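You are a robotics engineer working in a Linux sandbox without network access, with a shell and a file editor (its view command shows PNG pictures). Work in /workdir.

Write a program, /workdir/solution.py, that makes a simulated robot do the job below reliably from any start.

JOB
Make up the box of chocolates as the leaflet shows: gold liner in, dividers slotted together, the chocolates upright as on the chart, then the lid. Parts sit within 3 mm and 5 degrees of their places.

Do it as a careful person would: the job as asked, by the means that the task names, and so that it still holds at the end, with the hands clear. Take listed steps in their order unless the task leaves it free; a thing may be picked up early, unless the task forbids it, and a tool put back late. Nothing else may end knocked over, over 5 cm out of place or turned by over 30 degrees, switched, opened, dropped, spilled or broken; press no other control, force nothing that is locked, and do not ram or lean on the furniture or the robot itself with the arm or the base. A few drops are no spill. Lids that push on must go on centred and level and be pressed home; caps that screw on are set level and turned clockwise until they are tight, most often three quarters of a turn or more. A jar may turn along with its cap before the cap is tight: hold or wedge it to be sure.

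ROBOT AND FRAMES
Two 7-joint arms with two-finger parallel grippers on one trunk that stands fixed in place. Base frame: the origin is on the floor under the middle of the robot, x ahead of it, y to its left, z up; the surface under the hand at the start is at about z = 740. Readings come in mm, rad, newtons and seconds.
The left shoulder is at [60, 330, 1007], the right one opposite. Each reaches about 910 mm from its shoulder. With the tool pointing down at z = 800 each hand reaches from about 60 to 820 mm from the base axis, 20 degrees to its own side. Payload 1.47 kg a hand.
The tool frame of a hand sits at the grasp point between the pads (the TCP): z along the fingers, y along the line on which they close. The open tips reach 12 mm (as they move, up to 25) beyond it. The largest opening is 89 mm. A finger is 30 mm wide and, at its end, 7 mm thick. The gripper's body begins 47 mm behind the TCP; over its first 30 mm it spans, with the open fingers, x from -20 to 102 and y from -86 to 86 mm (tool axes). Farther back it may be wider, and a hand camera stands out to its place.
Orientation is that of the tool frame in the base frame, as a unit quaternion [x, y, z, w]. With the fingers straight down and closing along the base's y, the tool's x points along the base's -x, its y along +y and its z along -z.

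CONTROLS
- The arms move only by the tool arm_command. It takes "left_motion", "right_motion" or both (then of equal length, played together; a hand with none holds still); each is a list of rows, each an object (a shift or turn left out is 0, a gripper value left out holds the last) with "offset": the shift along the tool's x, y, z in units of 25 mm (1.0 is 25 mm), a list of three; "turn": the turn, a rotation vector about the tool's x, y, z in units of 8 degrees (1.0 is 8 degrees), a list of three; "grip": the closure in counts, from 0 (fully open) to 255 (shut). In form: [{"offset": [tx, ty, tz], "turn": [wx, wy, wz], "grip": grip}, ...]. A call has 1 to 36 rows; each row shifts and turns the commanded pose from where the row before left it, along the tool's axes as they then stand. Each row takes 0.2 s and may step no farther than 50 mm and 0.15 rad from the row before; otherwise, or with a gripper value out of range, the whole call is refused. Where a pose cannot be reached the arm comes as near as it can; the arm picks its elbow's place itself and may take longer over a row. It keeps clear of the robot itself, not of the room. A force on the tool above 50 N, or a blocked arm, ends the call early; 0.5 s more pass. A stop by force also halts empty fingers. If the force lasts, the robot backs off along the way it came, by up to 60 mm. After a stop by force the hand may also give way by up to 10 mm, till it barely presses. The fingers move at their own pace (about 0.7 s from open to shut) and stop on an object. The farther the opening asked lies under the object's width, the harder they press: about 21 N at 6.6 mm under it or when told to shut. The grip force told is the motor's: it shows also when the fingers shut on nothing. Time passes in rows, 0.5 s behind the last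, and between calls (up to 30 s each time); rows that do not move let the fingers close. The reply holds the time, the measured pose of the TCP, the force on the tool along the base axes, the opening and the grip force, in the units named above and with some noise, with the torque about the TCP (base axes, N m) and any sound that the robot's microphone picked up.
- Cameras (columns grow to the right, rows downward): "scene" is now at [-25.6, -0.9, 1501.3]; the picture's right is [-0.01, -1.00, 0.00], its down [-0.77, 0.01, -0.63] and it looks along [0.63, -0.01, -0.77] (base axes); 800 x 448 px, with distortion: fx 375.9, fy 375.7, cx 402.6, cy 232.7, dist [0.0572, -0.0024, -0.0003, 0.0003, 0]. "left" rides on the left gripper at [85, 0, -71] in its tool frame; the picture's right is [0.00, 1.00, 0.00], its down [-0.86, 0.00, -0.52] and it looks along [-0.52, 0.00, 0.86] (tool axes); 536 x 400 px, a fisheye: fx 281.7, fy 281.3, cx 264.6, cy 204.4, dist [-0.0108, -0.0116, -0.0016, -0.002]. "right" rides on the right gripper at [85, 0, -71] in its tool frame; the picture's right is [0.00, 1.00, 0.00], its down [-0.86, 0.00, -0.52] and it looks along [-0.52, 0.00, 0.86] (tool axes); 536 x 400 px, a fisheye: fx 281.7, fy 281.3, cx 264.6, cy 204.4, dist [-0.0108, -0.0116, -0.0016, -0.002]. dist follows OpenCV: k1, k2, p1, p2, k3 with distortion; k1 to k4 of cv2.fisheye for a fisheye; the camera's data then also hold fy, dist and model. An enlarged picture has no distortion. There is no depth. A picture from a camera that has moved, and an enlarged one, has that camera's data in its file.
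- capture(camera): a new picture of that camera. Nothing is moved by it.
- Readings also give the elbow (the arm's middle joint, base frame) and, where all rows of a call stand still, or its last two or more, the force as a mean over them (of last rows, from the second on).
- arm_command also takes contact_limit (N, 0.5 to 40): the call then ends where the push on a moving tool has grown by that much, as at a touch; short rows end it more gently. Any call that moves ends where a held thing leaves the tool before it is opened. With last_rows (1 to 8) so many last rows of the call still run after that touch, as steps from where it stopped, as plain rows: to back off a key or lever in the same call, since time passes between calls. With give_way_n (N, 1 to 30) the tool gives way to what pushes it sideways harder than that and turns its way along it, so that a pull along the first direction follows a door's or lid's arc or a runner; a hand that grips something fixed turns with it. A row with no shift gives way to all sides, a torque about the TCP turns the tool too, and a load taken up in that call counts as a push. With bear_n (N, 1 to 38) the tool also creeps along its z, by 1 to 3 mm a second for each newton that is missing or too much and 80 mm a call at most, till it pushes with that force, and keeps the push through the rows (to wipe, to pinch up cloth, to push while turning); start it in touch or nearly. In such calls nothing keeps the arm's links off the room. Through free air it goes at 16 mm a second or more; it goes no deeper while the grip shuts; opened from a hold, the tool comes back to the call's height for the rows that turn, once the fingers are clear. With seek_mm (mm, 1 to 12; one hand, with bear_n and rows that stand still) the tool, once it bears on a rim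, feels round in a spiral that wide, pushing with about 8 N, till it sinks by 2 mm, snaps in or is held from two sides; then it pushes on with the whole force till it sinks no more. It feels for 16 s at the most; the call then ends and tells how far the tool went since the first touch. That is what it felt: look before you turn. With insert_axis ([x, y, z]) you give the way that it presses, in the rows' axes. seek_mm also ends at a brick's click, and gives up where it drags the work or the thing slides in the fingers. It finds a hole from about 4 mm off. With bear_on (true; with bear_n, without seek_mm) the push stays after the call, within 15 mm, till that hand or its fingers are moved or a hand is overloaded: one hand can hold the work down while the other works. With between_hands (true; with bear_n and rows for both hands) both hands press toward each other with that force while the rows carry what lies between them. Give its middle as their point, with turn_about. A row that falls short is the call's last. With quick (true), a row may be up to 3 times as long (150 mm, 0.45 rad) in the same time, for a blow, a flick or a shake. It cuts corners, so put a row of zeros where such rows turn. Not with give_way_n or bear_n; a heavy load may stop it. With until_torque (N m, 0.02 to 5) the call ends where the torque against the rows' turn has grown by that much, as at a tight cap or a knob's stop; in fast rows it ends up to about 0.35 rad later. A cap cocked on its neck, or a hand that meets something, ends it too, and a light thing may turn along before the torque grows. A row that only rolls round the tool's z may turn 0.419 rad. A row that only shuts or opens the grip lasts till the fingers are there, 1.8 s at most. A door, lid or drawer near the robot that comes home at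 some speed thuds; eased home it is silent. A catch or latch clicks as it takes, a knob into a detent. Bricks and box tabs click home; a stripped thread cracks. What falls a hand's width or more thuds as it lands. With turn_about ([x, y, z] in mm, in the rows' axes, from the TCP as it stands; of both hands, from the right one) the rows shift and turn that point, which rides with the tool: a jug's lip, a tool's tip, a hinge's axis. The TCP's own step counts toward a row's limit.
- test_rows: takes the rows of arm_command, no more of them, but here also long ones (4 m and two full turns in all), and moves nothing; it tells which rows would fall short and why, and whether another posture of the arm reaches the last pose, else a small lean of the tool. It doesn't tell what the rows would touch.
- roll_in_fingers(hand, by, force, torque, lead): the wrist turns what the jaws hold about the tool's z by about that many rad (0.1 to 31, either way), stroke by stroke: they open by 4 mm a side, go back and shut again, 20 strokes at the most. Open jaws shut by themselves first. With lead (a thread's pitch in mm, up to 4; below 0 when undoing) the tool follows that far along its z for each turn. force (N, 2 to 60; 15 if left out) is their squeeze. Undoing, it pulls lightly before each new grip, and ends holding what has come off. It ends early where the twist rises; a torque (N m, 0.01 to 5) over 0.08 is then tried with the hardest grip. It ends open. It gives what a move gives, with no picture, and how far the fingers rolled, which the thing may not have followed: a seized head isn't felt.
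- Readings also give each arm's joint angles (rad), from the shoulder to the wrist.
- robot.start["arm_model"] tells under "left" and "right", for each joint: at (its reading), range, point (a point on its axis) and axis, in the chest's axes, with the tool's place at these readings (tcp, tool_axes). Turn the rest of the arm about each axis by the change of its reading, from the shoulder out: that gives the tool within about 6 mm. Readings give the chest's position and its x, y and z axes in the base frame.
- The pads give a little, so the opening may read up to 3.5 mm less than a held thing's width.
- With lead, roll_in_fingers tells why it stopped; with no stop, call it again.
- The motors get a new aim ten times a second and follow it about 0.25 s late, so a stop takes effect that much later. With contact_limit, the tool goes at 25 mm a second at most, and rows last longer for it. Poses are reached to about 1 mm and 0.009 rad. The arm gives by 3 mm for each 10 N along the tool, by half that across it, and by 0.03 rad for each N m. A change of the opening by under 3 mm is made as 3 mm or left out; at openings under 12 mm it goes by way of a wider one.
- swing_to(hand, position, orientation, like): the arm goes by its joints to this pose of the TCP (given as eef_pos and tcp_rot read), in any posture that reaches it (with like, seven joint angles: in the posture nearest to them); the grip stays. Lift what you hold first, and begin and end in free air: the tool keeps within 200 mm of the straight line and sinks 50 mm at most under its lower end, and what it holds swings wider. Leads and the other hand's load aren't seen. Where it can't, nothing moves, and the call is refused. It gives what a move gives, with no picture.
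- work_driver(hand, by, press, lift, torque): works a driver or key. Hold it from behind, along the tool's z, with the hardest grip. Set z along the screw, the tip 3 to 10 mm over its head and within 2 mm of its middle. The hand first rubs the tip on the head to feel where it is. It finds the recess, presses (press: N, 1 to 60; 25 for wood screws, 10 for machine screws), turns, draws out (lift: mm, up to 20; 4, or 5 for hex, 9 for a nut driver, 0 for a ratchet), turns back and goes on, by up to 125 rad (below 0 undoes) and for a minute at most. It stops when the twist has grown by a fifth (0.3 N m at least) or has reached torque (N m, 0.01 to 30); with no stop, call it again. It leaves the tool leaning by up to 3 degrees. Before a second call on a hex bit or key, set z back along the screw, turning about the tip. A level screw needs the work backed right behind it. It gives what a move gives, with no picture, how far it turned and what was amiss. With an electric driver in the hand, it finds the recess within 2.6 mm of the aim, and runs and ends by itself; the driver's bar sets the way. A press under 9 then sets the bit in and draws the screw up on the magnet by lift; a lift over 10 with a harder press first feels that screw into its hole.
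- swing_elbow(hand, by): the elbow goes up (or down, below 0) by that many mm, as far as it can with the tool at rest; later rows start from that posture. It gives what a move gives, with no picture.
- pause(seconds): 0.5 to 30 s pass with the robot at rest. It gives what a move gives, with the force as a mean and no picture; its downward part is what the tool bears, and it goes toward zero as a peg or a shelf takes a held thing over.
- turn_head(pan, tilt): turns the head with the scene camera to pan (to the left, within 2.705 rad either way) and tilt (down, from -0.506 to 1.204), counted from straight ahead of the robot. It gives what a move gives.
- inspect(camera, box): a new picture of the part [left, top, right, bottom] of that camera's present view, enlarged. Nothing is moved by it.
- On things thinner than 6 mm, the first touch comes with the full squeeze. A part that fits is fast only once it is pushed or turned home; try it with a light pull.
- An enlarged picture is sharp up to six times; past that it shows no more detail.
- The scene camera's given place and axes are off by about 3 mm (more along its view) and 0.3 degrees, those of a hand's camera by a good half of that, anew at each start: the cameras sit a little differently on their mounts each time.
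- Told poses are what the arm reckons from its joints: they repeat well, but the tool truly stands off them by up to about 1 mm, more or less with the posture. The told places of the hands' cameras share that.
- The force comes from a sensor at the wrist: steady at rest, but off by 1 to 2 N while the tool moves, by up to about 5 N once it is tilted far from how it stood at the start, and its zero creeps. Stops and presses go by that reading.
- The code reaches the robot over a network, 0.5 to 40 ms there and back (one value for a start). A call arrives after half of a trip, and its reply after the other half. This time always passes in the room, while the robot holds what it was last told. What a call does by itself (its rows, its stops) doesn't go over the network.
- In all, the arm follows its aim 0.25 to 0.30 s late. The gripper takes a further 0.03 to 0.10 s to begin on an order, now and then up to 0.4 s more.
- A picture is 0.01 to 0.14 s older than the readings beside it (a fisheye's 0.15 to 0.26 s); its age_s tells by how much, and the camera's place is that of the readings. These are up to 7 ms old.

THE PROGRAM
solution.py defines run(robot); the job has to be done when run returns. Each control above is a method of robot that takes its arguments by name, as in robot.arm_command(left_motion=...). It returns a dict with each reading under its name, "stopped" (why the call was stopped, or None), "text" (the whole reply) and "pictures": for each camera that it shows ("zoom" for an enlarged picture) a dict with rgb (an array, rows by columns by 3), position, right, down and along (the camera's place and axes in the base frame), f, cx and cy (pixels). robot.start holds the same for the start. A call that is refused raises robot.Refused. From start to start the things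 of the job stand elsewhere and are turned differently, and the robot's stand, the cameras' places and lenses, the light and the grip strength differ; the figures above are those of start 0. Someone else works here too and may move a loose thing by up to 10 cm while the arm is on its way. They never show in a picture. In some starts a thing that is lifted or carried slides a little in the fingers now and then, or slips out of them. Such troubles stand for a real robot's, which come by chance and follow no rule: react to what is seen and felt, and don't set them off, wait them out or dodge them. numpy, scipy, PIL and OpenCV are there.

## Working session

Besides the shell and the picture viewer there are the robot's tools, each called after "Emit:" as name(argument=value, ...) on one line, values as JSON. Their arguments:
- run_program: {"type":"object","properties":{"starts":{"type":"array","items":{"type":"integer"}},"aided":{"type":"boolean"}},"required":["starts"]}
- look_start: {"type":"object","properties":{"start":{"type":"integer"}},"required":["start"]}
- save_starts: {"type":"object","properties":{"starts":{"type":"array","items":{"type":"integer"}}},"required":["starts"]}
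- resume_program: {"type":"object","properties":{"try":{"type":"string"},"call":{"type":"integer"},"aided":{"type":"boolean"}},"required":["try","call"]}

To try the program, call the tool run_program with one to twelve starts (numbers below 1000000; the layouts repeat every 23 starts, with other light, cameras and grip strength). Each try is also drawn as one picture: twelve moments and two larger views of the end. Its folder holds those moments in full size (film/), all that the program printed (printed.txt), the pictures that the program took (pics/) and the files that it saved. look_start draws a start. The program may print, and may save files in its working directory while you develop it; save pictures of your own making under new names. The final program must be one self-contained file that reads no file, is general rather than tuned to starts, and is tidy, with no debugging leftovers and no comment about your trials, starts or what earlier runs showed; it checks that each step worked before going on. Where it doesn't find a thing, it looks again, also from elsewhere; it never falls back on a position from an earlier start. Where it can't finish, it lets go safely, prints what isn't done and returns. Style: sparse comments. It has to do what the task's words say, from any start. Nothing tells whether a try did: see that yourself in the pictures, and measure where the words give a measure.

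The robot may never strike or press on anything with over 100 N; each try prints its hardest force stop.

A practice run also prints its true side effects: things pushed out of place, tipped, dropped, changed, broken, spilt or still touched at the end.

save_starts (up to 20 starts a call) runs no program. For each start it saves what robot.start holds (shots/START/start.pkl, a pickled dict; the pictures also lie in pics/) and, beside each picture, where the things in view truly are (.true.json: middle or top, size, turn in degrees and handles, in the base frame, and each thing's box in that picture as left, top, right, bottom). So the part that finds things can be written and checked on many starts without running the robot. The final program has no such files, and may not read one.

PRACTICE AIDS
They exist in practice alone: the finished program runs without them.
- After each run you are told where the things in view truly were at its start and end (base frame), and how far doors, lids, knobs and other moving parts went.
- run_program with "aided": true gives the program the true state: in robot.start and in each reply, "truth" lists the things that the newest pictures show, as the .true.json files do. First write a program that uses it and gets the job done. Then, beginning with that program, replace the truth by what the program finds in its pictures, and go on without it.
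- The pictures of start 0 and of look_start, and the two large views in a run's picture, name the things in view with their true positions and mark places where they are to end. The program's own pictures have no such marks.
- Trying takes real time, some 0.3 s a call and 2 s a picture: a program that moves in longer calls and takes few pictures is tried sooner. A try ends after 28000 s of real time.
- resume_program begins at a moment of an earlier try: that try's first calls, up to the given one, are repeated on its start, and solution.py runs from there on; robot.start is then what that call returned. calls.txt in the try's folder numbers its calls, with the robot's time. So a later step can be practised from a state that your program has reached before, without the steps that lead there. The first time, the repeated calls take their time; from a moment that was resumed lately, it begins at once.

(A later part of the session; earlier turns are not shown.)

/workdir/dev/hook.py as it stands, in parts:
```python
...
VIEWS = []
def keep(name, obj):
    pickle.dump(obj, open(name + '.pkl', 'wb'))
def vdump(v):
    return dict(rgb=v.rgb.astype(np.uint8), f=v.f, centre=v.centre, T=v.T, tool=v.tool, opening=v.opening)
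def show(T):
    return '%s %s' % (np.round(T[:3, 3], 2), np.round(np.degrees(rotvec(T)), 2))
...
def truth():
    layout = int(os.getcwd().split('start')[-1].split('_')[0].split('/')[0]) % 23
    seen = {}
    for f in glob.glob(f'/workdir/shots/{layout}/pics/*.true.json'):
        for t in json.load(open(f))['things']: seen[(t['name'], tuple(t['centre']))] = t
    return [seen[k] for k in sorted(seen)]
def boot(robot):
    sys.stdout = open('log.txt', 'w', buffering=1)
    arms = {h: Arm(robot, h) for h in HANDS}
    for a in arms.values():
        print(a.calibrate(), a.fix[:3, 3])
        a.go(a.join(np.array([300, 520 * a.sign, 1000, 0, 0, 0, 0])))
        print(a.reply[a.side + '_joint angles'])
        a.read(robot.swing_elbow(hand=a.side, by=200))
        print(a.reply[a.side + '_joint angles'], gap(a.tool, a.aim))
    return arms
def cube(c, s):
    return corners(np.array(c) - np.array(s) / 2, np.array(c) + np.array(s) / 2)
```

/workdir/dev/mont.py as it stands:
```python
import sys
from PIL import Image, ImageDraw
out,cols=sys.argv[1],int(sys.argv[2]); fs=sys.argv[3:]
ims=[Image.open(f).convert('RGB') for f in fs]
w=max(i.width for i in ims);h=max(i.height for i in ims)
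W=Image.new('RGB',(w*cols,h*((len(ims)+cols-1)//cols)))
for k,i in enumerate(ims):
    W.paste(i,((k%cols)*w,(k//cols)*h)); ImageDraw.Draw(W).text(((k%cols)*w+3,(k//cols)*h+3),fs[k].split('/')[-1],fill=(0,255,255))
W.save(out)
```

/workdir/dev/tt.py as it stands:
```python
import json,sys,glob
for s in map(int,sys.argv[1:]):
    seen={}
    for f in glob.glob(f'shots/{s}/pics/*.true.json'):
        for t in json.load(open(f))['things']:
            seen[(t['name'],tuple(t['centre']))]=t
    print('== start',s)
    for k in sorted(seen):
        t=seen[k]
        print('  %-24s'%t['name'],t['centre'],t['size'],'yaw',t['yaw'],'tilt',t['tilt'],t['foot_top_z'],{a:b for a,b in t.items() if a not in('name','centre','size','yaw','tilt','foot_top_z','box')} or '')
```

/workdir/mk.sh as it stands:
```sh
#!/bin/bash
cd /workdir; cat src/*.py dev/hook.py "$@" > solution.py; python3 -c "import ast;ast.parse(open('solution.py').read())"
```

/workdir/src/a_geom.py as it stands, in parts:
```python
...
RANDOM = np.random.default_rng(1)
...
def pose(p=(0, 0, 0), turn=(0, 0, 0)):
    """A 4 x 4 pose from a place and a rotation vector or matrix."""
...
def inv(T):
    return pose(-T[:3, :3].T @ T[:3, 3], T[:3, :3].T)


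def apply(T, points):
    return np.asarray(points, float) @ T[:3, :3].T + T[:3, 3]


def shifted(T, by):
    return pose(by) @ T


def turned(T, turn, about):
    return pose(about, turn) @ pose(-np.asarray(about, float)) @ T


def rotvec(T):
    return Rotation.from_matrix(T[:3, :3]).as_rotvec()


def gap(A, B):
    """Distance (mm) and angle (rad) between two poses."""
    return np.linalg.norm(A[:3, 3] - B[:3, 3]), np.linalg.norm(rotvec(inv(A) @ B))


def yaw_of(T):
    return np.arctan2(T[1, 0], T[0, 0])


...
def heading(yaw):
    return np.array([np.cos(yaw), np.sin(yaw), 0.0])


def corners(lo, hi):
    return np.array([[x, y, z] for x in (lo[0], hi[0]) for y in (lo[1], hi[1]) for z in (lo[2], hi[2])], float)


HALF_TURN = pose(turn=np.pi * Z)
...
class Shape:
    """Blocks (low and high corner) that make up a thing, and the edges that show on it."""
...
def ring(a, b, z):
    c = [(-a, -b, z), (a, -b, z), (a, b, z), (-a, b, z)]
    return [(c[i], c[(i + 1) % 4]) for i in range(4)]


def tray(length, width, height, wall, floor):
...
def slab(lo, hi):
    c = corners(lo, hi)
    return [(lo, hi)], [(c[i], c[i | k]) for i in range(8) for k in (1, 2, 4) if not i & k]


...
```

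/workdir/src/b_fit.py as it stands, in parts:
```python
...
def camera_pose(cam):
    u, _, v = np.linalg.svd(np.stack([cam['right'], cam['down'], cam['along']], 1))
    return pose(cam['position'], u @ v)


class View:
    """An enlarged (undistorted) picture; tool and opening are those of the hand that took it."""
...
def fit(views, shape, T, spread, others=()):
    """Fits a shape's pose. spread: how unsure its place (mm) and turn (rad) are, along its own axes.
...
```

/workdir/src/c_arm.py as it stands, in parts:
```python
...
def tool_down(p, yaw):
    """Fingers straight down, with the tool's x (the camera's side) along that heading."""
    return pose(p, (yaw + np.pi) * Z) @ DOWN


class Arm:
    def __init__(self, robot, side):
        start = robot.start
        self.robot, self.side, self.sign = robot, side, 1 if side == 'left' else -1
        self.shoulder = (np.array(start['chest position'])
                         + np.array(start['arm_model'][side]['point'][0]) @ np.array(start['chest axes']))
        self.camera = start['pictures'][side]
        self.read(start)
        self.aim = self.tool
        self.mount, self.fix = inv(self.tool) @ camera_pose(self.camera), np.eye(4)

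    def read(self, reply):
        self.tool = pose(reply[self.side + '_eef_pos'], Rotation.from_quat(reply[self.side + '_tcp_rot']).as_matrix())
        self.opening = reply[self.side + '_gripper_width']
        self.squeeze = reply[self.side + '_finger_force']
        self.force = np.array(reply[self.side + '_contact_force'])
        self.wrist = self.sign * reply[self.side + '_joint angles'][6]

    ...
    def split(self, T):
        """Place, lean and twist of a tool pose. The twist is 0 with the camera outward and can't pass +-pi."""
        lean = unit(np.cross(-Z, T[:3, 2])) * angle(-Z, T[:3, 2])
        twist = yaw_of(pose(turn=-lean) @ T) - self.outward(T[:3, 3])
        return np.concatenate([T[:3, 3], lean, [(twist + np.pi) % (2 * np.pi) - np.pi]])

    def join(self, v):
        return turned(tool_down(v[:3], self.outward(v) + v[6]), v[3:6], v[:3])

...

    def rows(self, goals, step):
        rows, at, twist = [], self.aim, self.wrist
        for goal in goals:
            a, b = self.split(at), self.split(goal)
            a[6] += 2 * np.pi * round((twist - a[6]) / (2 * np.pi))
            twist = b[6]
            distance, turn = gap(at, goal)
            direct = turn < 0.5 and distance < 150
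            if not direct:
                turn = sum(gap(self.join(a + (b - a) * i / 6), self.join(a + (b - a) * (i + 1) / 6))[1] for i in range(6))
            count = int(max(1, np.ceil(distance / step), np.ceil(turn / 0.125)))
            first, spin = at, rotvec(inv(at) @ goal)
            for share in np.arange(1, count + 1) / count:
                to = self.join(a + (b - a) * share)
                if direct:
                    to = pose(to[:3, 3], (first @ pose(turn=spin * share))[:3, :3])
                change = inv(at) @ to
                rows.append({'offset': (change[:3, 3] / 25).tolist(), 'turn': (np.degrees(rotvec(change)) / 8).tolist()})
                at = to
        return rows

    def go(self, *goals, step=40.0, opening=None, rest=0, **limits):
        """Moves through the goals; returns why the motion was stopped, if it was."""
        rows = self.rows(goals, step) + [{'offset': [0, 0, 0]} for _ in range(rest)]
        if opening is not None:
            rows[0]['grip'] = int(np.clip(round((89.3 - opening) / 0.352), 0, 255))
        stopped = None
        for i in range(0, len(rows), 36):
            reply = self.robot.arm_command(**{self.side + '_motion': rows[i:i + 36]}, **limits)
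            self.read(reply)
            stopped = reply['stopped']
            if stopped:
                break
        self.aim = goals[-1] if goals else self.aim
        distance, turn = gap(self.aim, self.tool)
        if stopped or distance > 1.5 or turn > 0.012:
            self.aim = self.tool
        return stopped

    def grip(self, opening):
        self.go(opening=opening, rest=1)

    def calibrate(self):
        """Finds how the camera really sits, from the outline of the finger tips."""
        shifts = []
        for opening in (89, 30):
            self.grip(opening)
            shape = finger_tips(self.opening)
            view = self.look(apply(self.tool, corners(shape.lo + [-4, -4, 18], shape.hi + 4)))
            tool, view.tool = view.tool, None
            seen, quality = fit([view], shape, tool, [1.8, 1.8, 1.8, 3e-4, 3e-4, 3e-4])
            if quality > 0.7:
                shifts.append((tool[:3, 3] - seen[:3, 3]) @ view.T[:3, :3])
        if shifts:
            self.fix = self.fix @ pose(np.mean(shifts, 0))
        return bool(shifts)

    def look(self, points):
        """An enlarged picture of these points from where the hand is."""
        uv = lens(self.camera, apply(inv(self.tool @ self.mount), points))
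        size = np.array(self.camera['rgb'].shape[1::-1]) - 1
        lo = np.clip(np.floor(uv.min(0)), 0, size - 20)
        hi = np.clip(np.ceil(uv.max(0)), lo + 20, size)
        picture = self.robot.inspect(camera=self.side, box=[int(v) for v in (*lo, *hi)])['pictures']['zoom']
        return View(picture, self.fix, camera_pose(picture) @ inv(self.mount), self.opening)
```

View /workdir/dev/m1.png

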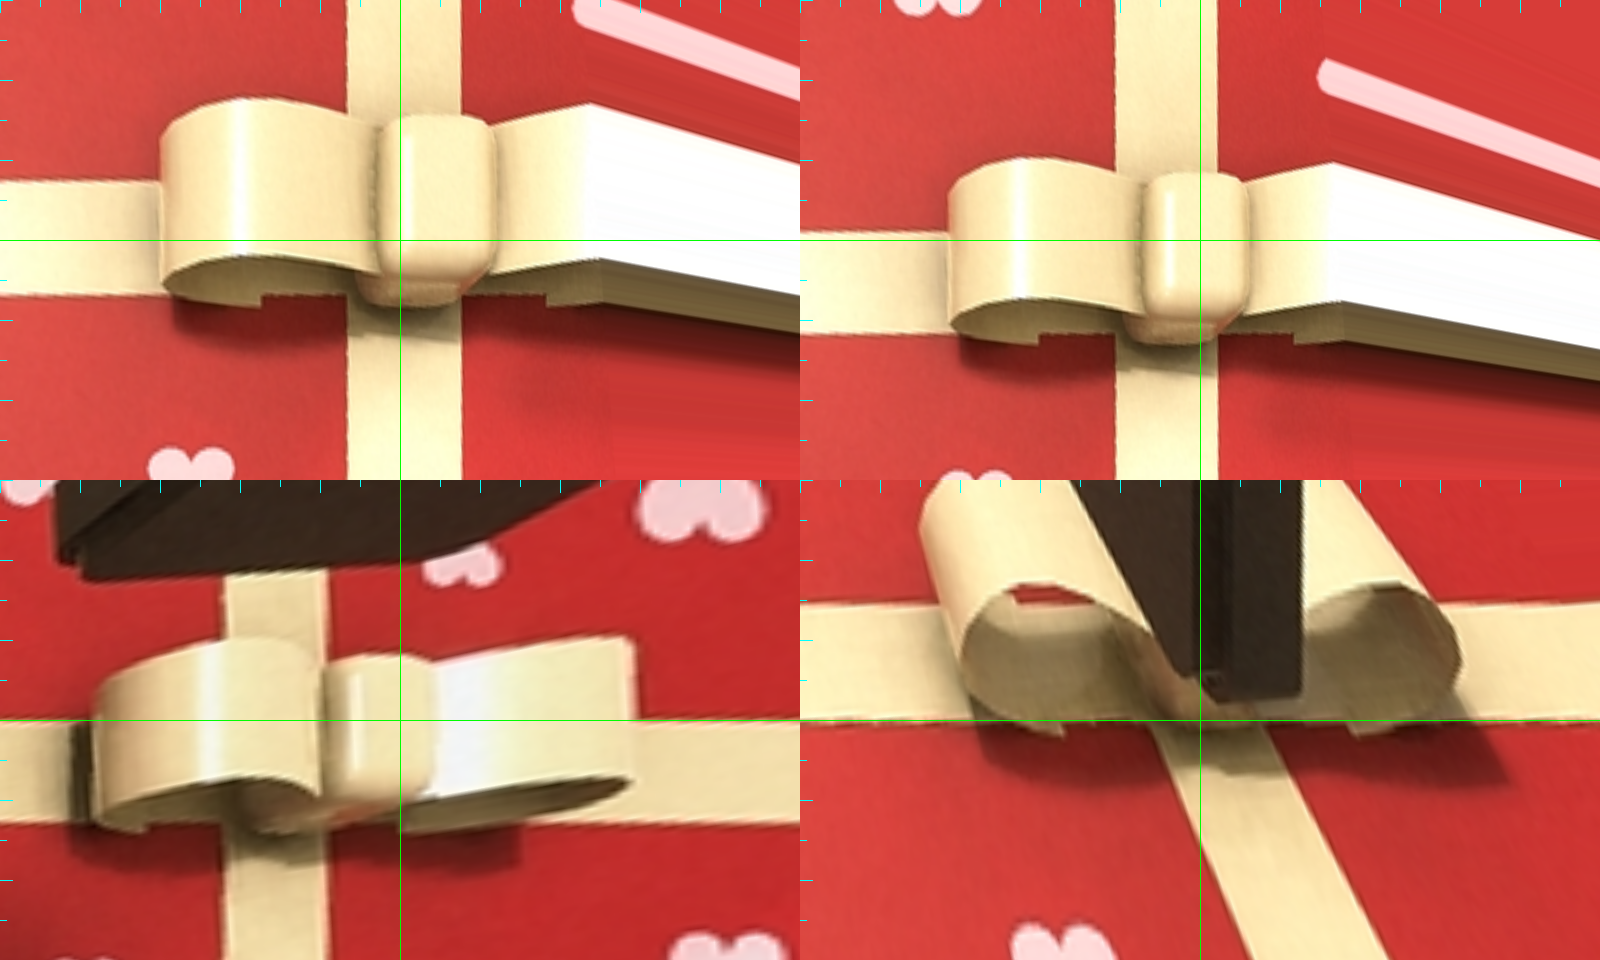

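```bash
cd /workdir
python3 - <<'E'
import re
p='/workdir/src/c_arm.py'; s=open(p).read()
a=s.index('    def rows(self'); b=s.index('    def calibrate')
s=s[:a]+'''    def rows(self, goals, step):
        rows, at, twist = [], self.tool, self.wrist
        for goal in goals:
            a, b = self.split(at), self.split(goal)
            a[6] += 2 * np.pi * round((twist - a[6]) / (2 * np.pi))
            twist = b[6]
            distance, turn = gap(at, goal)
            direct = turn < 0.5 and distance < 150
            if not direct:
                turn = sum(gap(self.join(a + (b - a) * i / 6), self.join(a + (b - a) * (i + 1) / 6))[1] for i in range(6))
            count = int(max(1, np.ceil(distance / step), np.ceil(turn / 0.125)))
            first, spin = at, rotvec(inv(at) @ goal)
            for share in np.arange(1, count + 1) / count:
                to = self.join(a + (b - a) * share)
                if direct:
                    to = pose(to[:3, 3], (first @ pose(turn=spin * share))[:3, :3])
                change = inv(at) @ to
                rows.append(row(change[:3, 3], rotvec(change)))
                at = to
        return rows

    def play(self, rows, **limits):
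        """Runs the rows; returns why they were stopped, if they were."""
        for i in range(0, len(rows), 36):
            reply = self.robot.arm_command(**{self.side + '_motion': rows[i:i + 36]}, **limits)
            self.read(reply)
            if reply['stopped']:
                return reply['stopped']
        return None

    def go(self, *goals, step=40.0, **limits):
        return self.play(self.rows(goals, step) + [row(), row()], **limits)

    def trim(self, goal, fine=False):
        """Makes up a small error. The arm moves in whole steps; fractions of one come from a short detour upward."""
        change = inv(self.tool) @ goal
        shift, turn = change[:3, 3], rotvec(change)
        rows = [row(np.round(shift), whole(turn))]
        if fine:
            x, y, _ = shift - np.round(shift)
            lean, roll = whole(np.array([-y, x, 0]) / 20), whole(0.122 * X)
            pitch = whole((turn - whole(turn))[2] / roll[0] * Y)
            rows += [row(-25 * Z)] + [row(turn=t) for t in (roll, pitch, -roll, -pitch) if pitch.any()]
            rows += [row(turn=lean), row(20 * Z), row(turn=-lean), row(5 * Z)]
        return self.play(rows + [row(), row()])

    def feel(self, way, far, force=2.5):
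        """Moves along way till it touches; returns whether it did."""
        count = int(np.ceil(far / 2))
        return self.play([row(way @ self.tool[:3, :3] * far / count)] * count, contact_limit=force) is not None

    def grip(self, opening):
        self.play([{'grip': int(np.clip(round((89.3 - opening) / 0.352), 0, 255))}, row()])

'''+s[b:]
s=s.replace("        self.aim = self.tool\n","")
s=s.replace('''class Arm:''','''def row(shift=(0, 0, 0), turn=(0, 0, 0)):
    return {'offset': (np.asarray(shift) / 25).tolist(), 'turn': (np.degrees(turn) / 8).tolist()}


def whole(turn):
    """A turn rounded to the arm's steps of half a degree."""
    return np.radians(np.round(np.degrees(turn) * 2) / 2)


class Arm:''')
s=s.replace('''        return View(picture, self.fix, camera_pose(picture) @ inv(self.mount), self.opening)''','''        self.tool = camera_pose(picture) @ inv(self.mount)
        return View(picture, self.fix, self.tool, self.opening)''')
open(p,'w').write(s)
p='/workdir/dev/hook.py'; s=open(p).read()
s=s.replace(", gap(a.tool, a.aim))",")")
open(p,'w').write(s)
E
cat > src/b_parts.py <<'E'


# ---------------------------------------------------------------- the parts

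RED, GOLD, PINK = (1, -1, 0), (0.5, 0.5, -1), (0.6, -1, 0.4)


def long_divider():
    blocks, edges = [((-82.5, -1, 0), (82.5, 1, 9))], ring(82.5, 1, 0)
    edges += [((x, y, 0), (x, y, 18)) for x in (-82.5, 82.5) for y in (-1, 1)]
    for a, b in ((-82.5, -45), (-39, -3), (3, 39), (45, 82.5)):
        blocks.append(((a, -1, 9), (b, 1, 18)))
        edges += [(np.add(p, (a + b) / 2 * X), np.add(q, (a + b) / 2 * X)) for p, q in ring((b - a) / 2, 1, 18)]
    return Shape(blocks, edges)


def lid():
    blocks, edges = slab((-88.85, -67.85, 0), (88.85, 67.85, 20.7))
    for s in (-1, 1):
        for side in (-7, 7):
            edges += [((s * 35, side, 20.8), (s * 88, side, 20.8)), ((side, s * 12, 20.8), (side, s * 67, 20.8))]
    return Shape(blocks + [((-31, -9.5, 20.7), (31, 9.5, 39))], edges, RED)


BOX = Shape(*tray(178, 135.8, 13.8, 2.76, 3.6), RED)
LINER = Shape(*tray(170, 128, 20.7, 1.72, 2.1), GOLD)
LONG, SHORT, LID = long_divider(), Shape(*slab((-61.5, -1, 0), (61.5, 1, 18)), PINK), lid()
E
python3 dev/tt.py 7 | grep -v choc
cat > dev/e10.py <<'E'
def locate(a, shape, T, spread=(6, 6, 3, .02, .02, .04), others=()):
    v = a.look(apply(T, corners(shape.lo - 8, shape.hi + 8)))
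    T, q = fit([v], shape, T, spread, others)
    VIEWS.append((vdump(v), T)); print('  fit', show(T), round(q, 2))
    return T
def st(a, tag): print(tag, np.round(a.tool[:3, 3], 1), 'w', a.opening, a.squeeze, 'F', a.force, a.reply['stopped'])
def run(robot):
    arms = boot(robot)
    a = arms['right']
    a.go(tool_down([500, -200, 850], 1.0))
    for k in range(8):
        a.look(cube(a.tool[:3, 3], 20))
        g = a.tool @ pose(RANDOM.uniform(-2, 2, 3), RANDOM.uniform(-.015, .015, 3))
        a.trim(g, True); a.look(cube(a.tool[:3, 3], 20))
        e = inv(g) @ a.tool; print('trim', e[:3, 3], 1000 * rotvec(e))
    # bow
    t = [t for t in truth() if t['name'] == 'long divider'][-1]['centre']
    L = pose([t[0] + 85, t[1], 748], np.pi / 2 * Z)
    a.grip(89)
    a.go(tool_down(L[:3, 3] + [-80, 0, 150], 0))
    L = locate(a, LID, L, (10, 10, 3, .02, .02, .04))
    def over(p, yaw, pitch): return turned(tool_down(apply(L, p), yaw) @ pose([0, 0, -22]), pitch * np.cross(heading(yaw), Z), apply(L, p))
    yaw = yaw_of(L) - np.pi / 2
    a.grip(0)
    for x in (0, 10, 20, 28, 36, 44):
        T = over([x, 0, 50], yaw, 0.1)
        a.go(T); a.trim(T); a.feel(-Z, 32); st(a, 'touch %d' % x)
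        print('   tip', apply(inv(L) @ a.tool, [[-15, 0, 24.7], [15, 0, 24.7]]).ravel())
        a.go(T)
    a.go(over([0, 0, 50], yaw, 0.3)); a.grip(80)
    for z in (36, 31):
        a.go(over([0, 0, z], yaw, 0.3), step=10); st(a, 'down')
        a.grip(0); st(a, 'shut %d' % z)
        a.look(cube(a.tool[:3, 3], 100))
        if z != 31: a.grip(80)
    T = a.tool
    a.go(shifted(T, 30 * Z), step=10); st(a, 'lift')
    locate(a, LID, shifted(L, 30 * Z), (4, 4, 4, .1, .1, .1))
    robot.inspect(camera='scene', box=[400, 100, 600, 260])
    a.go(T, step=10); a.grip(80); a.go(shifted(T, 60 * Z))
    # box
    t = [t for t in truth() if t['name'].startswith('red')][0]
    B = pose(np.array(t['centre']) - 6.5 * Z, np.radians(t['yaw']) * Z)
    G = tool_down([0, -66.6, 13.8 - 8 + 24.7], 0)
    cands = [B @ H @ tool_down([0, -66.6, 30.5], y) for H in (np.eye(4), HALF_TURN) for y in (0, np.pi)]
    T = min(cands, key=lambda T: T[0, 3] + 10 * abs(a.split(T)[6])); G = inv(B) @ T
    a.grip(14); a.go(shifted(T, 70 * Z))
    B = locate(a, BOX, B)
    a.go(shifted(B @ G, 15 * Z)); a.trim(shifted(B @ G, 15 * Z)); a.feel(-Z, 15); st(a, 'at box'); a.grip(0); st(a, 'shut')
    a.go(shifted(a.tool, 30 * Z), step=10); st(a, 'lift')
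    H = locate(a, BOX, a.tool @ inv(G), (2, 2, 2, .05, .05, .03)); print('in hand', show(inv(a.tool @ inv(G)) @ H))
    G = inv(H) @ a.tool
    P = pose([425, -150, 740], yaw_of(B) * Z)
    a.go(shifted(P @ G, 40 * Z)); a.go(shifted(P @ G, 8 * Z)); a.feel(-Z, 12); st(a, 'set'); print(show(a.tool @ inv(G)))
    a.grip(14); a.go(shifted(a.tool, 70 * Z)); locate(a, BOX, P)
    keep('views', VIEWS)
E
./mk.sh dev/e10.py
```

```text
== start 7
  gold liner               [787.0, 230.0, 758.0] [170.0, 128.0, 21.0] yaw -90.0 tilt 0 [748.0, 769.0] 
  long divider             [670.0, -280.0, 762.0] [165.0, 2.0, 18.0] yaw -90.0 tilt 0 [753.0, 771.0] 
  long divider             [700.0, -280.0, 762.0] [165.0, 2.0, 18.0] yaw -90.0 tilt 0 [753.0, 771.0] 
  red box bottom           [635.0, -20.0, 754.0] [178.0, 136.0, 13.0] yaw -90.0 tilt 0 [748.0, 761.0] 
  short divider            [580.0, -280.0, 762.0] [123.0, 2.0, 18.0] yaw -90.0 tilt 0 [753.0, 771.0] 
  short divider            [610.0, -280.0, 762.0] [123.0, 2.0, 18.0] yaw -90.0 tilt 0 [753.0, 771.0] 
  short divider            [640.0, -280.0, 762.0] [123.0, 2.0, 18.0] yaw -90.0 tilt 0 [753.0, 771.0] 
```

Emit:
run_program(starts=[7])

```text
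start 7: the program ran to its end; ended at 125 s after 95 calls; force stops 0; side effects: none; picture: runs/015_start7/film.png
truly, at the start (base frame, mm): red box bottom middle [635.0, -20.0, 754.0], turned -90.0 degrees; gold liner middle [787.0, 230.0, 758.0], turned -90.0 degrees; long divider middle [670.0, -280.0, 762.0], turned -90.0 degrees; long divider middle [700.0, -280.0, 762.0], turned -90.0 degrees; short divider middle [580.0, -280.0, 762.0], turned -90.0 degrees; short divider middle [610.0, -280.0, 762.0], turned -90.0 degrees; short divider middle [640.0, -280.0, 762.0], turned -90.0 degrees; raspberry chocolate middle [592.0, 192.0, 758.0], turned -58.0 degrees; white chocolate middle [666.0, 286.0, 758.0], turned 162.0 degrees; green tea chocolate middle [538.0, 147.0, 758.0], turned 71.0 degrees; dark chocolate middle [620.0, 389.0, 758.0], turned -17.0 degrees; gold foil chocolate middle [491.0, -4.0, 750.0], turned -7.0 degrees; strawberry chocolate middle [675.0, 349.0, 758.0], turned 132.0 degrees; strawberry chocolate middle [552.0, 357.0, 758.0], turned -2.0 degrees; gold foil chocolate middle [769.0, -100.0, 760.0], turned 143.0 degrees; dark chocolate middle [727.0, 349.0, 758.0], turned 120.0 degrees
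truly, at the end (base frame, mm): red box bottom middle [426.0, -151.0, 746.0], turned -90.0 degrees; gold liner middle [787.0, 230.0, 758.0], turned -90.0 degrees; long divider middle [670.0, -280.0, 762.0], turned -90.0 degrees; long divider middle [700.0, -280.0, 762.0], turned -90.0 degrees; short divider middle [580.0, -280.0, 762.0], turned -90.0 degrees; short divider middle [610.0, -280.0, 762.0], turned -90.0 degrees; short divider middle [640.0, -280.0, 762.0], turned -90.0 degrees; raspberry chocolate middle [592.0, 192.0, 758.0], turned -58.0 degrees; white chocolate middle [666.0, 286.0, 758.0], turned 162.0 degrees; green tea chocolate middle [538.0, 147.0, 758.0], turned 71.0 degrees; dark chocolate middle [620.0, 389.0, 758.0], turned -17.0 degrees; gold foil chocolate middle [491.0, -4.0, 750.0], turned -7.0 degrees; strawberry chocolate middle [675.0, 349.0, 758.0], turned 132.0 degrees; strawberry chocolate middle [552.0, 357.0, 758.0], turned -1.0 degrees; gold foil chocolate middle [769.0, -100.0, 760.0], turned 143.0 degrees; dark chocolate middle [727.0, 349.0, 758.0], turned 120.0 degrees
```

```bash
cd /workdir && cat runs/015_start7/log.txt; python3 dev/mont.py dev/m1.png 3 $(ls runs/015_start7/pics/*_zoom.png | tail -8)
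```

```text
True [-1.58  0.31 -0.45]
[-0.145, -0.651, -0.422, 2.47, -0.26, 1.292, 0.258]
[-0.229, -0.632, -0.358, 2.473, -0.216, 1.279, 0.215]
True [ 0.07 -0.67  2.54]
[-0.559, -0.593, -0.093, 2.477, -0.051, 1.26, 0.051]
[-0.559, -0.592, -0.094, 2.475, -0.051, 1.258, 0.049]
trim [-0.18 -0.03 -0.62] [2.08 5.55 1.05]
trim [ 0.44 -0.31  0.61] [-1.67 -6.98 -2.08]
trim [-0.57  0.21 -0.42] [11.38  4.4   1.53]
trim [-0.15 -0.09  0.24] [-1.14  2.17  0.32]
trim [ 0.68 -0.19 -0.57] [-3.94 -6.2  -4.01]
trim [ 0.34  0.47 -0.34] [0.2  0.29 0.8 ]
trim [-0.51 -0.85 -0.34] [7.74 6.07 3.9 ]
trim [-0.03 -0.12 -0.02] [-2.7   3.89 -1.88]
  fit [ 793.17 -269.    750.65] [-0.13  0.17 90.03] 0.97
touch 0 [ 791.4 -268.5  810.8] w 0.0 21.7 F [-0.6  0.2  1.2] stopped in row 8 (right hand): the force on the tool changed by as much as was asked; the commanded pose now lies on the row's line, as far along as the tool got
   tip [  0.29  14.34  34.12   0.27 -15.52  37.01]
touch 10 [ 792.5 -258.2  811.3] w 0.0 22.6 F [-0.4 -0.1  1.2] stopped in row 7 (right hand): the force on the tool changed by as much as was asked; the commanded pose now lies on the row's line, as far along as the tool got
   tip [ 10.59  13.24  34.66  10.57 -16.62  37.55]
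touch 20 [ 790.8 -249.3  810.8] w 0.0 21.8 F [-0.2 -0.2  0.8] stopped in row 8 (right hand): the force on the tool changed by as much as was asked; the commanded pose now lies on the row's line, as far along as the tool got
   tip [ 19.54  14.78  34.11  19.52 -15.07  37.18]
touch 28 [ 791.4 -240.4  811. ] w 0.0 22.3 F [-0.6  0.3  1.2] stopped in row 8 (right hand): the force on the tool changed by as much as was asked; the commanded pose now lies on the row's line, as far along as the tool got
   tip [ 28.44  14.23  34.37  28.42 -15.62  37.38]
touch 36 [ 791.1 -232.7  802.5] w 0.0 22.1 F [-0.4  0.4  1.1] stopped in row 12 (right hand): the force on the tool changed by as much as was asked; the commanded pose now lies on the row's line, as far along as the tool got
   tip [ 36.17  14.41  25.85  36.15 -15.42  28.97]
touch 44 [ 790.9 -224.8  794.6] w 0.0 22.1 F [-0.2  0.2  0.9] stopped in row 16 (right hand): the force on the tool changed by as much as was asked; the commanded pose now lies on the row's line, as far along as the tool got
   tip [ 44.12  14.82  18.07  44.04 -15.05  20.96]
down [ 786.1 -268.9  807.3] w 80.0 0.1 F [-0.3  0.7  1.8] None
shut 36 [ 786.2 -268.1  808.5] w 53.1 26.1 F [-1.6  0.5  4.3] None
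down [ 786.7 -268.5  803.1] w 80.0 0.0 F [-0.4  0.3  1.7] None
shut 31 [ 786.8 -268.4  803.5] w 53.8 26.4 F [0.1 0.3 3.5] None
lift [ 785.7 -268.6  832.2] w 53.8 26.1 F [-0.5  0.5  0.9] None
  fit [ 794.27 -267.35  769.69] [ 0.03 -0.05 90.02] 0.69
  fit [633.16 -19.73 748.9 ] [ -0.1    0.24 -90.08] 1.0
at box [566.6 -20.  779.6] w 14.4 0.0 F [-0.1  0.1  0.2] None
shut [566.9 -20.1 779.8] w 2.9 24.4 F [0.9 0.  0.4] None
lift [566.3 -20.3 809.3] w 3.2 25.3 F [ 0.1  0.  -0.9] None
  fit [630.3  -19.89 776.46] [ -2.3    3.56 -89.81] 0.97
in hand [-1.14 -1.61 -2.29] [-3.36  0.65  0.16]
set [ 358.2 -150.5  773. ] w 3.2 24.9 F [-0.3 -0.2  0.4] stopped in row 4 (right hand): the force on the tool changed by as much as was asked; the commanded pose now lies on the row's line, as far along as the tool got
[ 425.19 -149.99  744.5 ] [  0.3   -0.29 -90.08]
  fit [ 423.76 -150.68  739.7 ] [  0.77  -0.81 -90.27] 0.98
```

View /workdir/dev/m1.png

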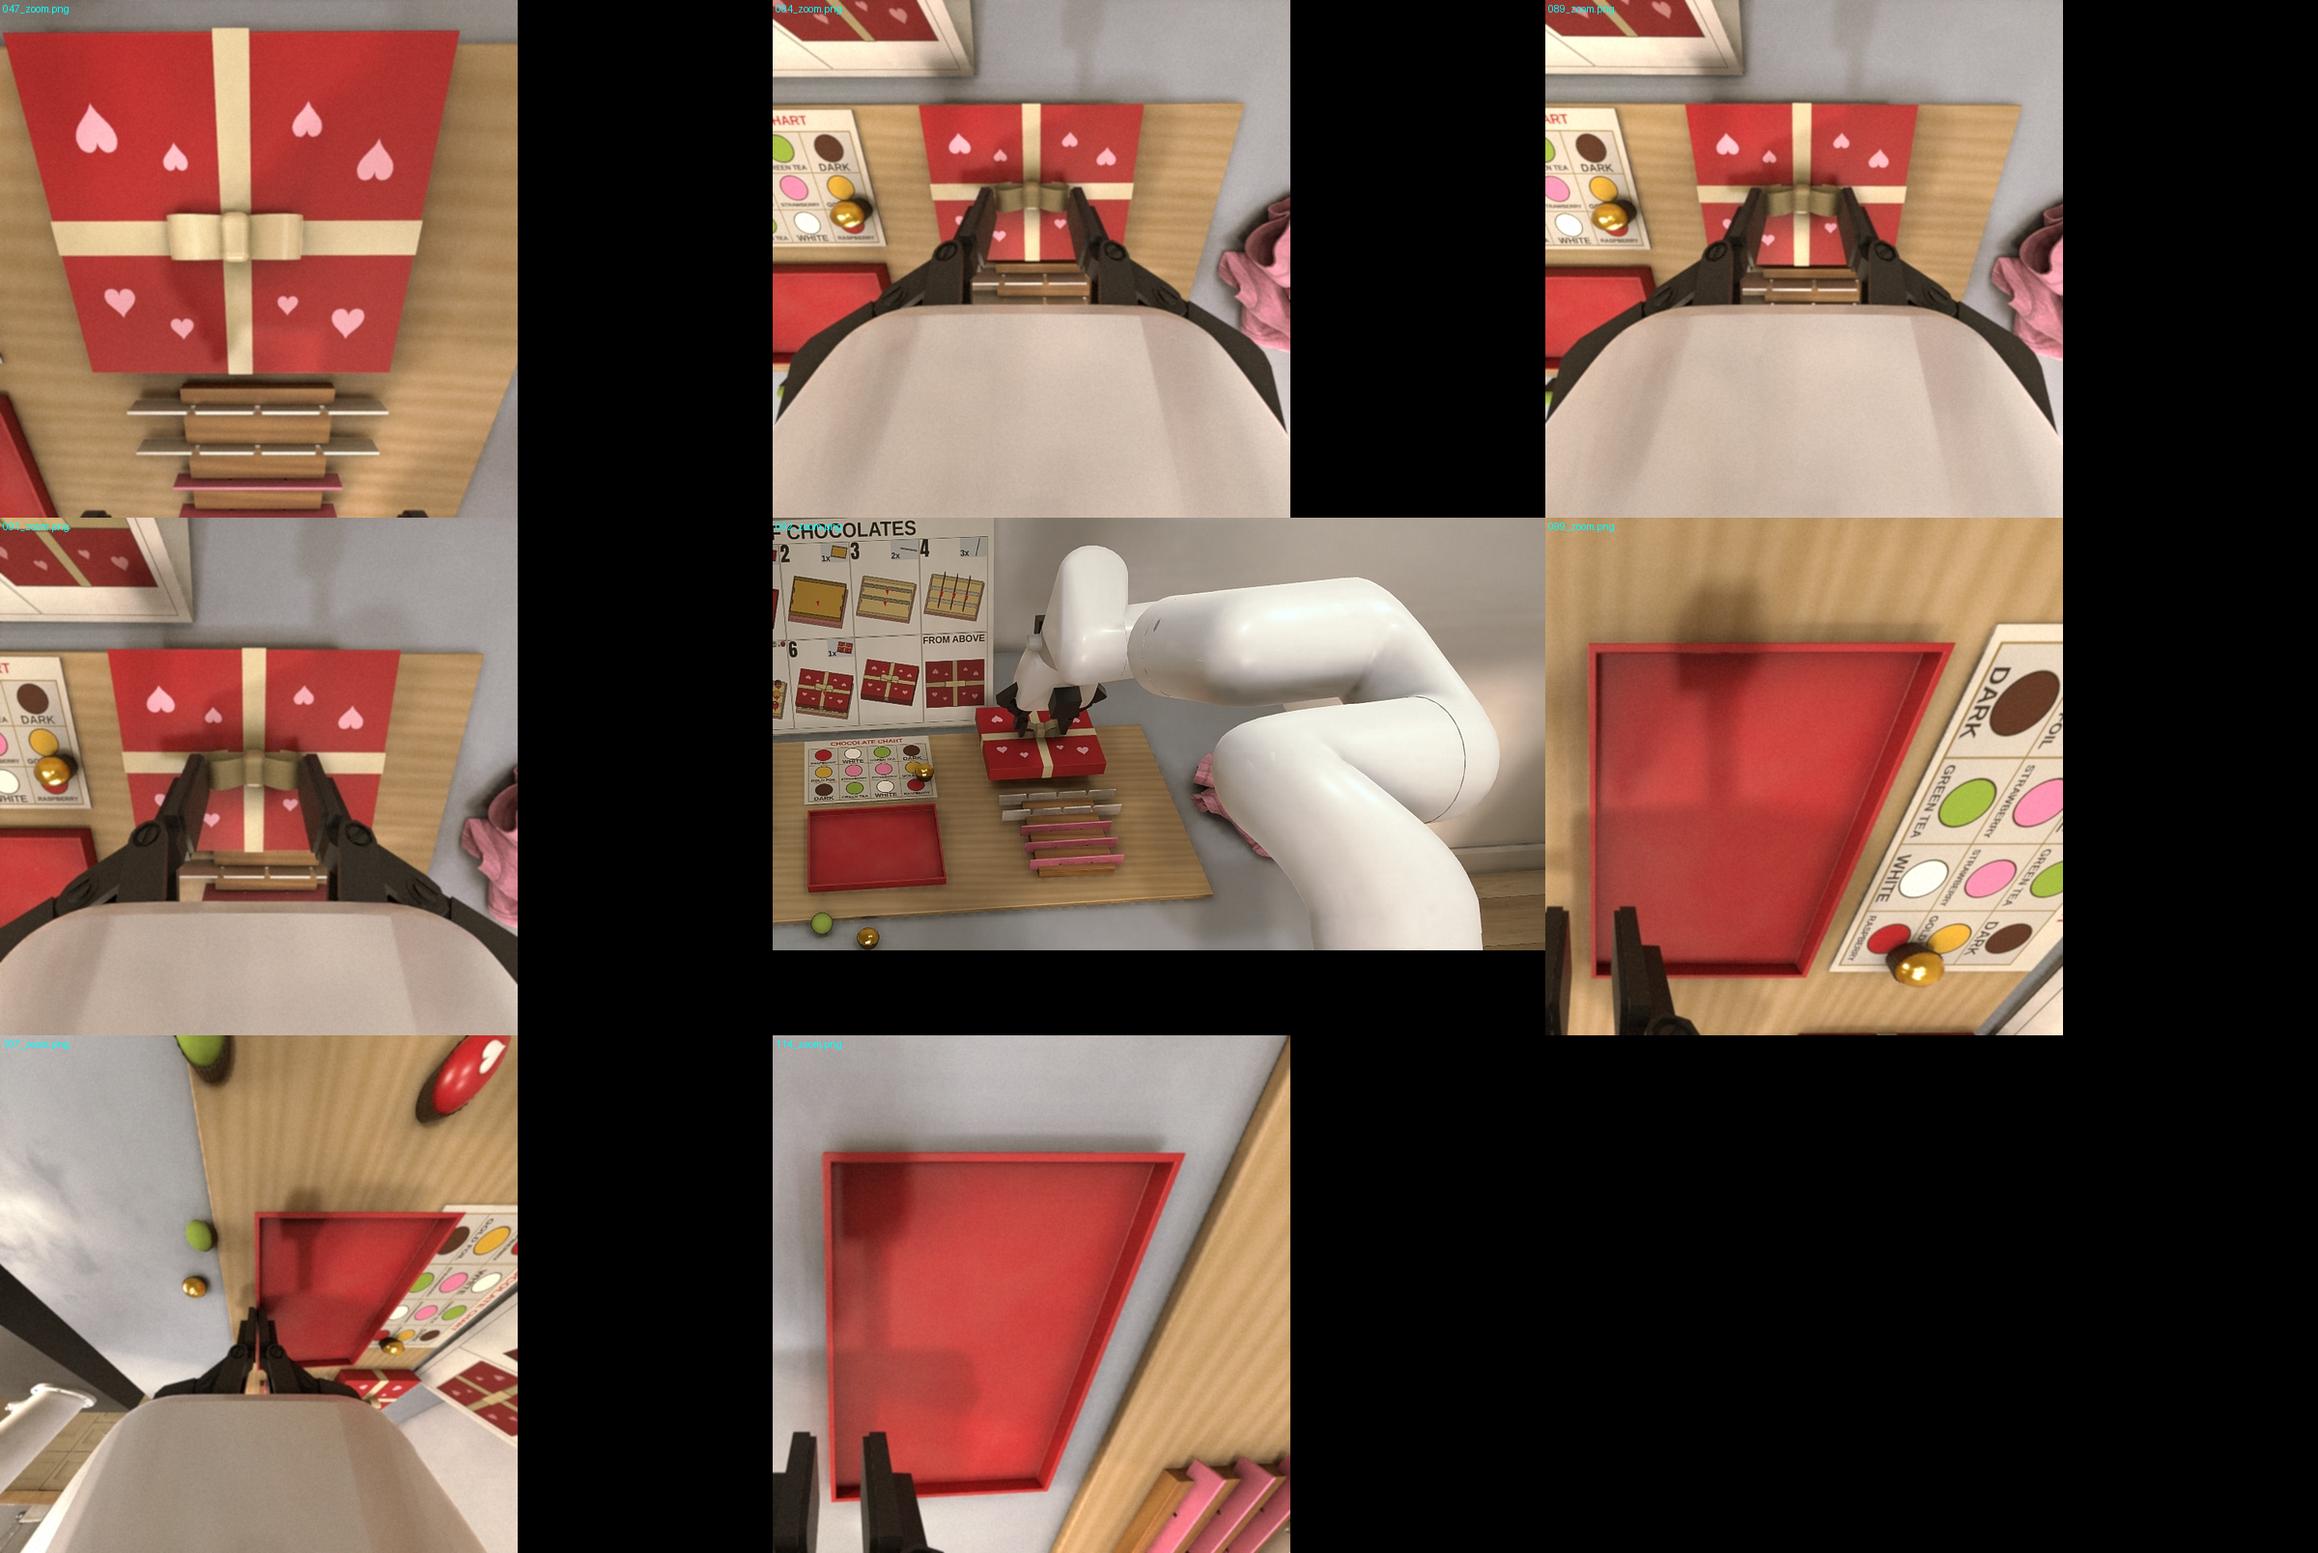

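```bash
cd /workdir
cat dev/e6.py dev/e7.py; head -50 runs/009_start3/log.txt; cd dev; python3 a5.py ../runs/009_start3 2>&1 | head -5; cat a5.py
```

```text
def run(robot):
    import sys
    sys.stdout = open('log.txt','w')
    b = Bot2(robot)
    Z = lambda h, c, s: zoom(robot, h, handcam(b, h), cube(c, s))
    b.move('left', [400,400,900], down(0))
    b.move('right', [585,-70,820], down(-np.pi/2))
    rs = np.random.RandomState(0)
    out=[]
    def rec(tag):
        z = Z('right', [585,-70,755],[146,188,15])
        out.append((tag, b.cmd['right'], {k:v for k,v in b.last.items() if k!='pictures'}, z))
        print(b.last['time_s'], b.last['right_joint angles'])
    b.last = robot.pause(seconds=1); rec('pause')
    for i in range(14):
        d = rs.uniform(-.5,.5,2); a = rs.uniform(-.006,.006)
        p = np.array([585+d[0], -70+d[1], 820])
        R = down(a-np.pi/2)
        b.last = robot.swing_to(hand='right', position=p.tolist(), orientation=Rot.from_matrix(R).as_quat().tolist(), like=list(b.last['right_joint angles']))
        if i==0: print(b.last['text'])
        b.cmd['right']=(p,R)
        b.last = robot.pause(seconds=0.5); rec('swing')
        if i>5:
            b.last = robot.arm_command(right_motion=b.rows('right', p-[0,0,8], R, step=2)+[{}]); rec('sink')
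    pickle.dump(out, open('out.pkl','wb'))
    sys.stdout.flush()
def run(robot):
    import sys
    sys.stdout = open('log.txt','w')
    b = Bot2(robot)
    b.move('right', [450,-70,820], down(-np.pi/2))
    def now():
        b.last=robot.pause(seconds=0.5)
        c = robot.capture(camera='right')['pictures']['right']
        return np.array(b.last['right_eef_pos']), c['right'][1]*1000
    p0,a0=now(); cy=0; ca=0
    for dy,da in ((1.2,10),(1.4,12),(-2.3,-14),(2.5,20),(-3.3,-25),(4.7,30),(-8.2,-50),(12.4,100),(-12.4,-103),(2.2,19),(2.2,19),(-2.4,-21),(-2.4,-21),(3.2,28),(-3.4,-30),(6.3,55),(-6.3,-55),(6.6,58),(-6.1,-52)):
        b.last=robot.arm_command(right_motion=[{'offset':[0,0,dy/25],'turn':[0,0,-np.degrees(da/1000)/8]}])
        p,a=now(); cy+=dy; ca+=da
        print(dy,da,'err z %.1f yaw %.1f'%(p0[2]-p[2]-cy,a-a0-ca), 'xy',np.round(p-p0,1)[:2])
    sys.stdout.flush()
move left [400 400 900] err [-0.1  0.4 -1. ] [-0.002 -0.002  0.002] t 2.3 F [-0.2, 0.3, 0.1] w 88.8 None []
move right [585 -70 820] err [-0.6 -0.8 -0.9] [ 0.0014  0.0042 -0.    ] t 5.3 F [-0.6, -0.1, -0.5] w 88.8 None []
6.9 [1.161, 0.771, -0.883, 1.686, 0.688, 1.025, -1.532]
time_s: 7.7
left_eef_pos: [399.9, 399.8, 899.6]
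left_tcp_rot: [-0.001, 1.0, -0.001, 0.0]
left_contact_force: [0.1, 0.2, -0.1]
left_torque: [-0.04, 0.02, 0.0]
left_gripper_width: 88.8
left_finger_force: 0.0
left_joint angles: [0.553, -0.436, -0.733, 2.564, -0.354, 0.941, -3.058]
left_elbow: [3.0, 406.0, 1289.1]
right_eef_pos: [585.1, -70.1, 820.3]
right_tcp_rot: [0.706, 0.708, 0.0, -0.003]
right_contact_force: [-0.2, 0.1, 0.2]
right_torque: [-0.02, -0.03, 0.0]
right_gripper_width: 88.8
right_finger_force: 0.1
right_joint angles: [1.129, 0.747, -0.838, 1.684, 0.646, 1.009, -1.51]
right_elbow: [190.9, -143.1, 1198.1]
chest position: [0.2, -0.1, 1007.0]
chest axes: [[1.0, 0.0, 0.0], [0.0, 1.0, 0.0], [0.0, 0.0, 1.0]]
head pan, tilt: [-0.059, 0.93]
8.7 [1.129, 0.747, -0.838, 1.684, 0.646, 1.009, -1.51]
10.6 [1.1, 0.724, -0.792, 1.689, 0.606, 0.991, -1.487]
12.4 [1.058, 0.696, -0.735, 1.695, 0.555, 0.97, -1.457]
14.3 [1.03, 0.681, -0.696, 1.698, 0.522, 0.958, -1.44]
16.1 [0.991, 0.66, -0.644, 1.702, 0.478, 0.942, -1.405]
18.0 [0.951, 0.641, -0.593, 1.707, 0.436, 0.929, -1.389]
19.9 [0.909, 0.628, -0.541, 1.705, 0.396, 0.92, -1.365]
21.4 [0.906, 0.639, -0.534, 1.71, 0.403, 0.904, -1.367]
23.3 [0.906, 0.627, -0.538, 1.703, 0.393, 0.92, -1.363]
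24.9 [0.901, 0.639, -0.529, 1.707, 0.4, 0.906, -1.367]
26.7 [0.906, 0.623, -0.536, 1.709, 0.391, 0.92, -1.351]
28.2 [0.901, 0.637, -0.527, 1.71, 0.396, 0.904, -1.356]
30.1 [0.901, 0.627, -0.531, 1.703, 0.389, 0.92, -1.351]
31.6 [0.895, 0.637, -0.524, 1.71, 0.394, 0.904, -1.354]
33.5 [0.902, 0.62, -0.527, 1.712, 0.38, 0.908, -1.353]
35.0 [0.897, 0.632, -0.518, 1.717, 0.387, 0.892, -1.356]
36.8 [0.899, 0.616, -0.524, 1.716, 0.377, 0.908, -1.351]
38.4 [0.894, 0.628, -0.515, 1.719, 0.382, 0.89, -1.354]
40.2 [0.895, 0.616, -0.52, 1.716, 0.374, 0.904, -1.349]
41.8 [0.89, 0.628, -0.511, 1.719, 0.38, 0.888, -1.353]
43.6 [0.892, 0.616, -0.515, 1.712, 0.37, 0.906, -1.347]
45.2 [0.887, 0.628, -0.506, 1.719, 0.377, 0.888, -1.351]
pause  cmd [ 0.0  0.0  0.0] 0.0 eef [-0.5 -0.6 -0.5] rot [ 2.2  3.5  2.2]
move   cmd [ 0.0  0.2  4.0] 1.2 eef [-0.6 -0.3  3.7] rot [ 2.6  3.2  2.5]
pause  cmd [ 0.0  0.2  4.0] 1.2 eef [-0.6 -0.5  3.5] rot [ 2.3  3.5  2.3]
move   cmd [ 0.0 -0.1  0.0] 1.8 eef [-0.1 -0.7  0.3] rot [ 2.2  3.8  1.7]
pause  cmd [ 0.0 -0.1  0.0] 1.8 eef [-0.2 -0.4  0.3] rot [ 2.4  3.4  2.1]
from a2 import *
import pickle
np.set_printoptions(precision=1,suppress=True,linewidth=200,floatmode='fixed',sign=' ')
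ref=S.pose([585,-70,820],[0,0,-np.pi/2])@S.DOWN
for run,sl in (('008',slice(3,33)),('009',slice(0,30))):
  for tag,(p,R),r,z in pickle.load(open(f'../runs/{run}_start3/out.pkl','rb'))[sl]:
    v=S.View(z); t=v.T@S.inv(MOUNT)
    print('%-6s'%tag,'cmd',p-ref[:3,3],1000*S.rotvec(S.pose(p,R)@S.inv(ref))[2].round(4),'eef',np.array(r['right_eef_pos'])-ref[:3,3],'rot',1000*S.rotvec(t@S.inv(ref)))
```

```bash
cd /workdir && cat runs/010_start3/log.txt | tail -20; cat > dev/e11.py <<'E'
def run(robot):
    sys.stdout = open('log.txt', 'w', buffering=1)
    a = Arm(robot, 'right')
    a.go(tool_down([450, -100, 850], 1.0))
    def now():
        robot.pause(seconds=0.5)
        a.look(cube(a.tool[:3, 3], 10)); return a.tool
    T0 = C = P = now()
    d = np.radians
    seq = [((0,0,0),(0,0,0))]*2 + [((1,0,0),(0,0,0)),((0,2,0),(0,0,0)),((0,0,-25),(0,0,0)),((0,0,0),(7,0,0)),((0,0,0),(0,1.5,0)),((0,0,0),(-7,0,0)),((0,0,0),(0,-1.5,0)),((0,0,0),(1,0,0)),((0,0,20),(0,0,0)),((0,0,0),(-1,0,0)),((0,0,5),(0,0,0))]
    seq += [((0,0,0),(0,0,.5))]*3+[((0,0,0),(0,0,-.5))]*3+[((0,0,0),(0,0,.1))]*8+[((.2,0,0),(0,0,0))]*8+[((0,0,-10),(0,0,0)),((0,0,10),(0,0,0))]*2
    for s, t in seq:
        a.play([row(s, d(t)), row(), row()])
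        C = C @ pose(s, d(t)); T = now(); e = inv(C) @ T; m = inv(P) @ T; P = T
        print(s, t, 'moved', m[:3, 3], np.degrees(rotvec(m)), 'err', e[:3, 3], np.degrees(rotvec(e)))
E
./mk.sh dev/e11.py
```

```text
move right [450 -70 820] err [ 0.2 -0.5  0.1] [-0.0014  0.0014 -0.0014] t 3.2 F [0.3, -0.1, 0.1] w 88.8 None []
1.2 10 err z -0.2 yaw -1.7 xy [-0.1 -0.1]
1.4 12 err z -0.6 yaw -0.6 xy [-0.1  0.2]
-2.3 -14 err z -0.2 yaw 0.9 xy [-0.1 -0.1]
2.5 20 err z -0.8 yaw -1.7 xy [0.1 0.1]
-3.3 -25 err z 0.2 yaw -1.0 xy [-0.1 -0.1]
4.7 30 err z -0.4 yaw -1.7 xy [-0.1  0.1]
-8.2 -50 err z -0.1 yaw 1.2 xy [0.  0.4]
12.4 100 err z -0.0 yaw -3.2 xy [0.1 0.4]
-12.4 -103 err z 0.5 yaw 0.5 xy [0.1 0.4]
2.2 19 err z 0.2 yaw -1.4 xy [-0.1  0.3]
2.2 19 err z 0.1 yaw -2.7 xy [-0.1  0.4]
-2.4 -21 err z 0.4 yaw 0.8 xy [0.  0.2]
-2.4 -21 err z -0.4 yaw 4.5 xy [-0.3  0.1]
3.2 28 err z 0.1 yaw 2.9 xy [-0.1  0.4]
-3.4 -30 err z 0.3 yaw 2.5 xy [-0.4  0.2]
6.3 55 err z -0.2 yaw 0.1 xy [0.  0.4]
-6.3 -55 err z 0.2 yaw -0.4 xy [-0.2  0.2]
6.6 58 err z -0.3 yaw 1.2 xy [-0.2  0.1]
-6.1 -52 err z -0.2 yaw 2.2 xy [-0.2  0. ]
```

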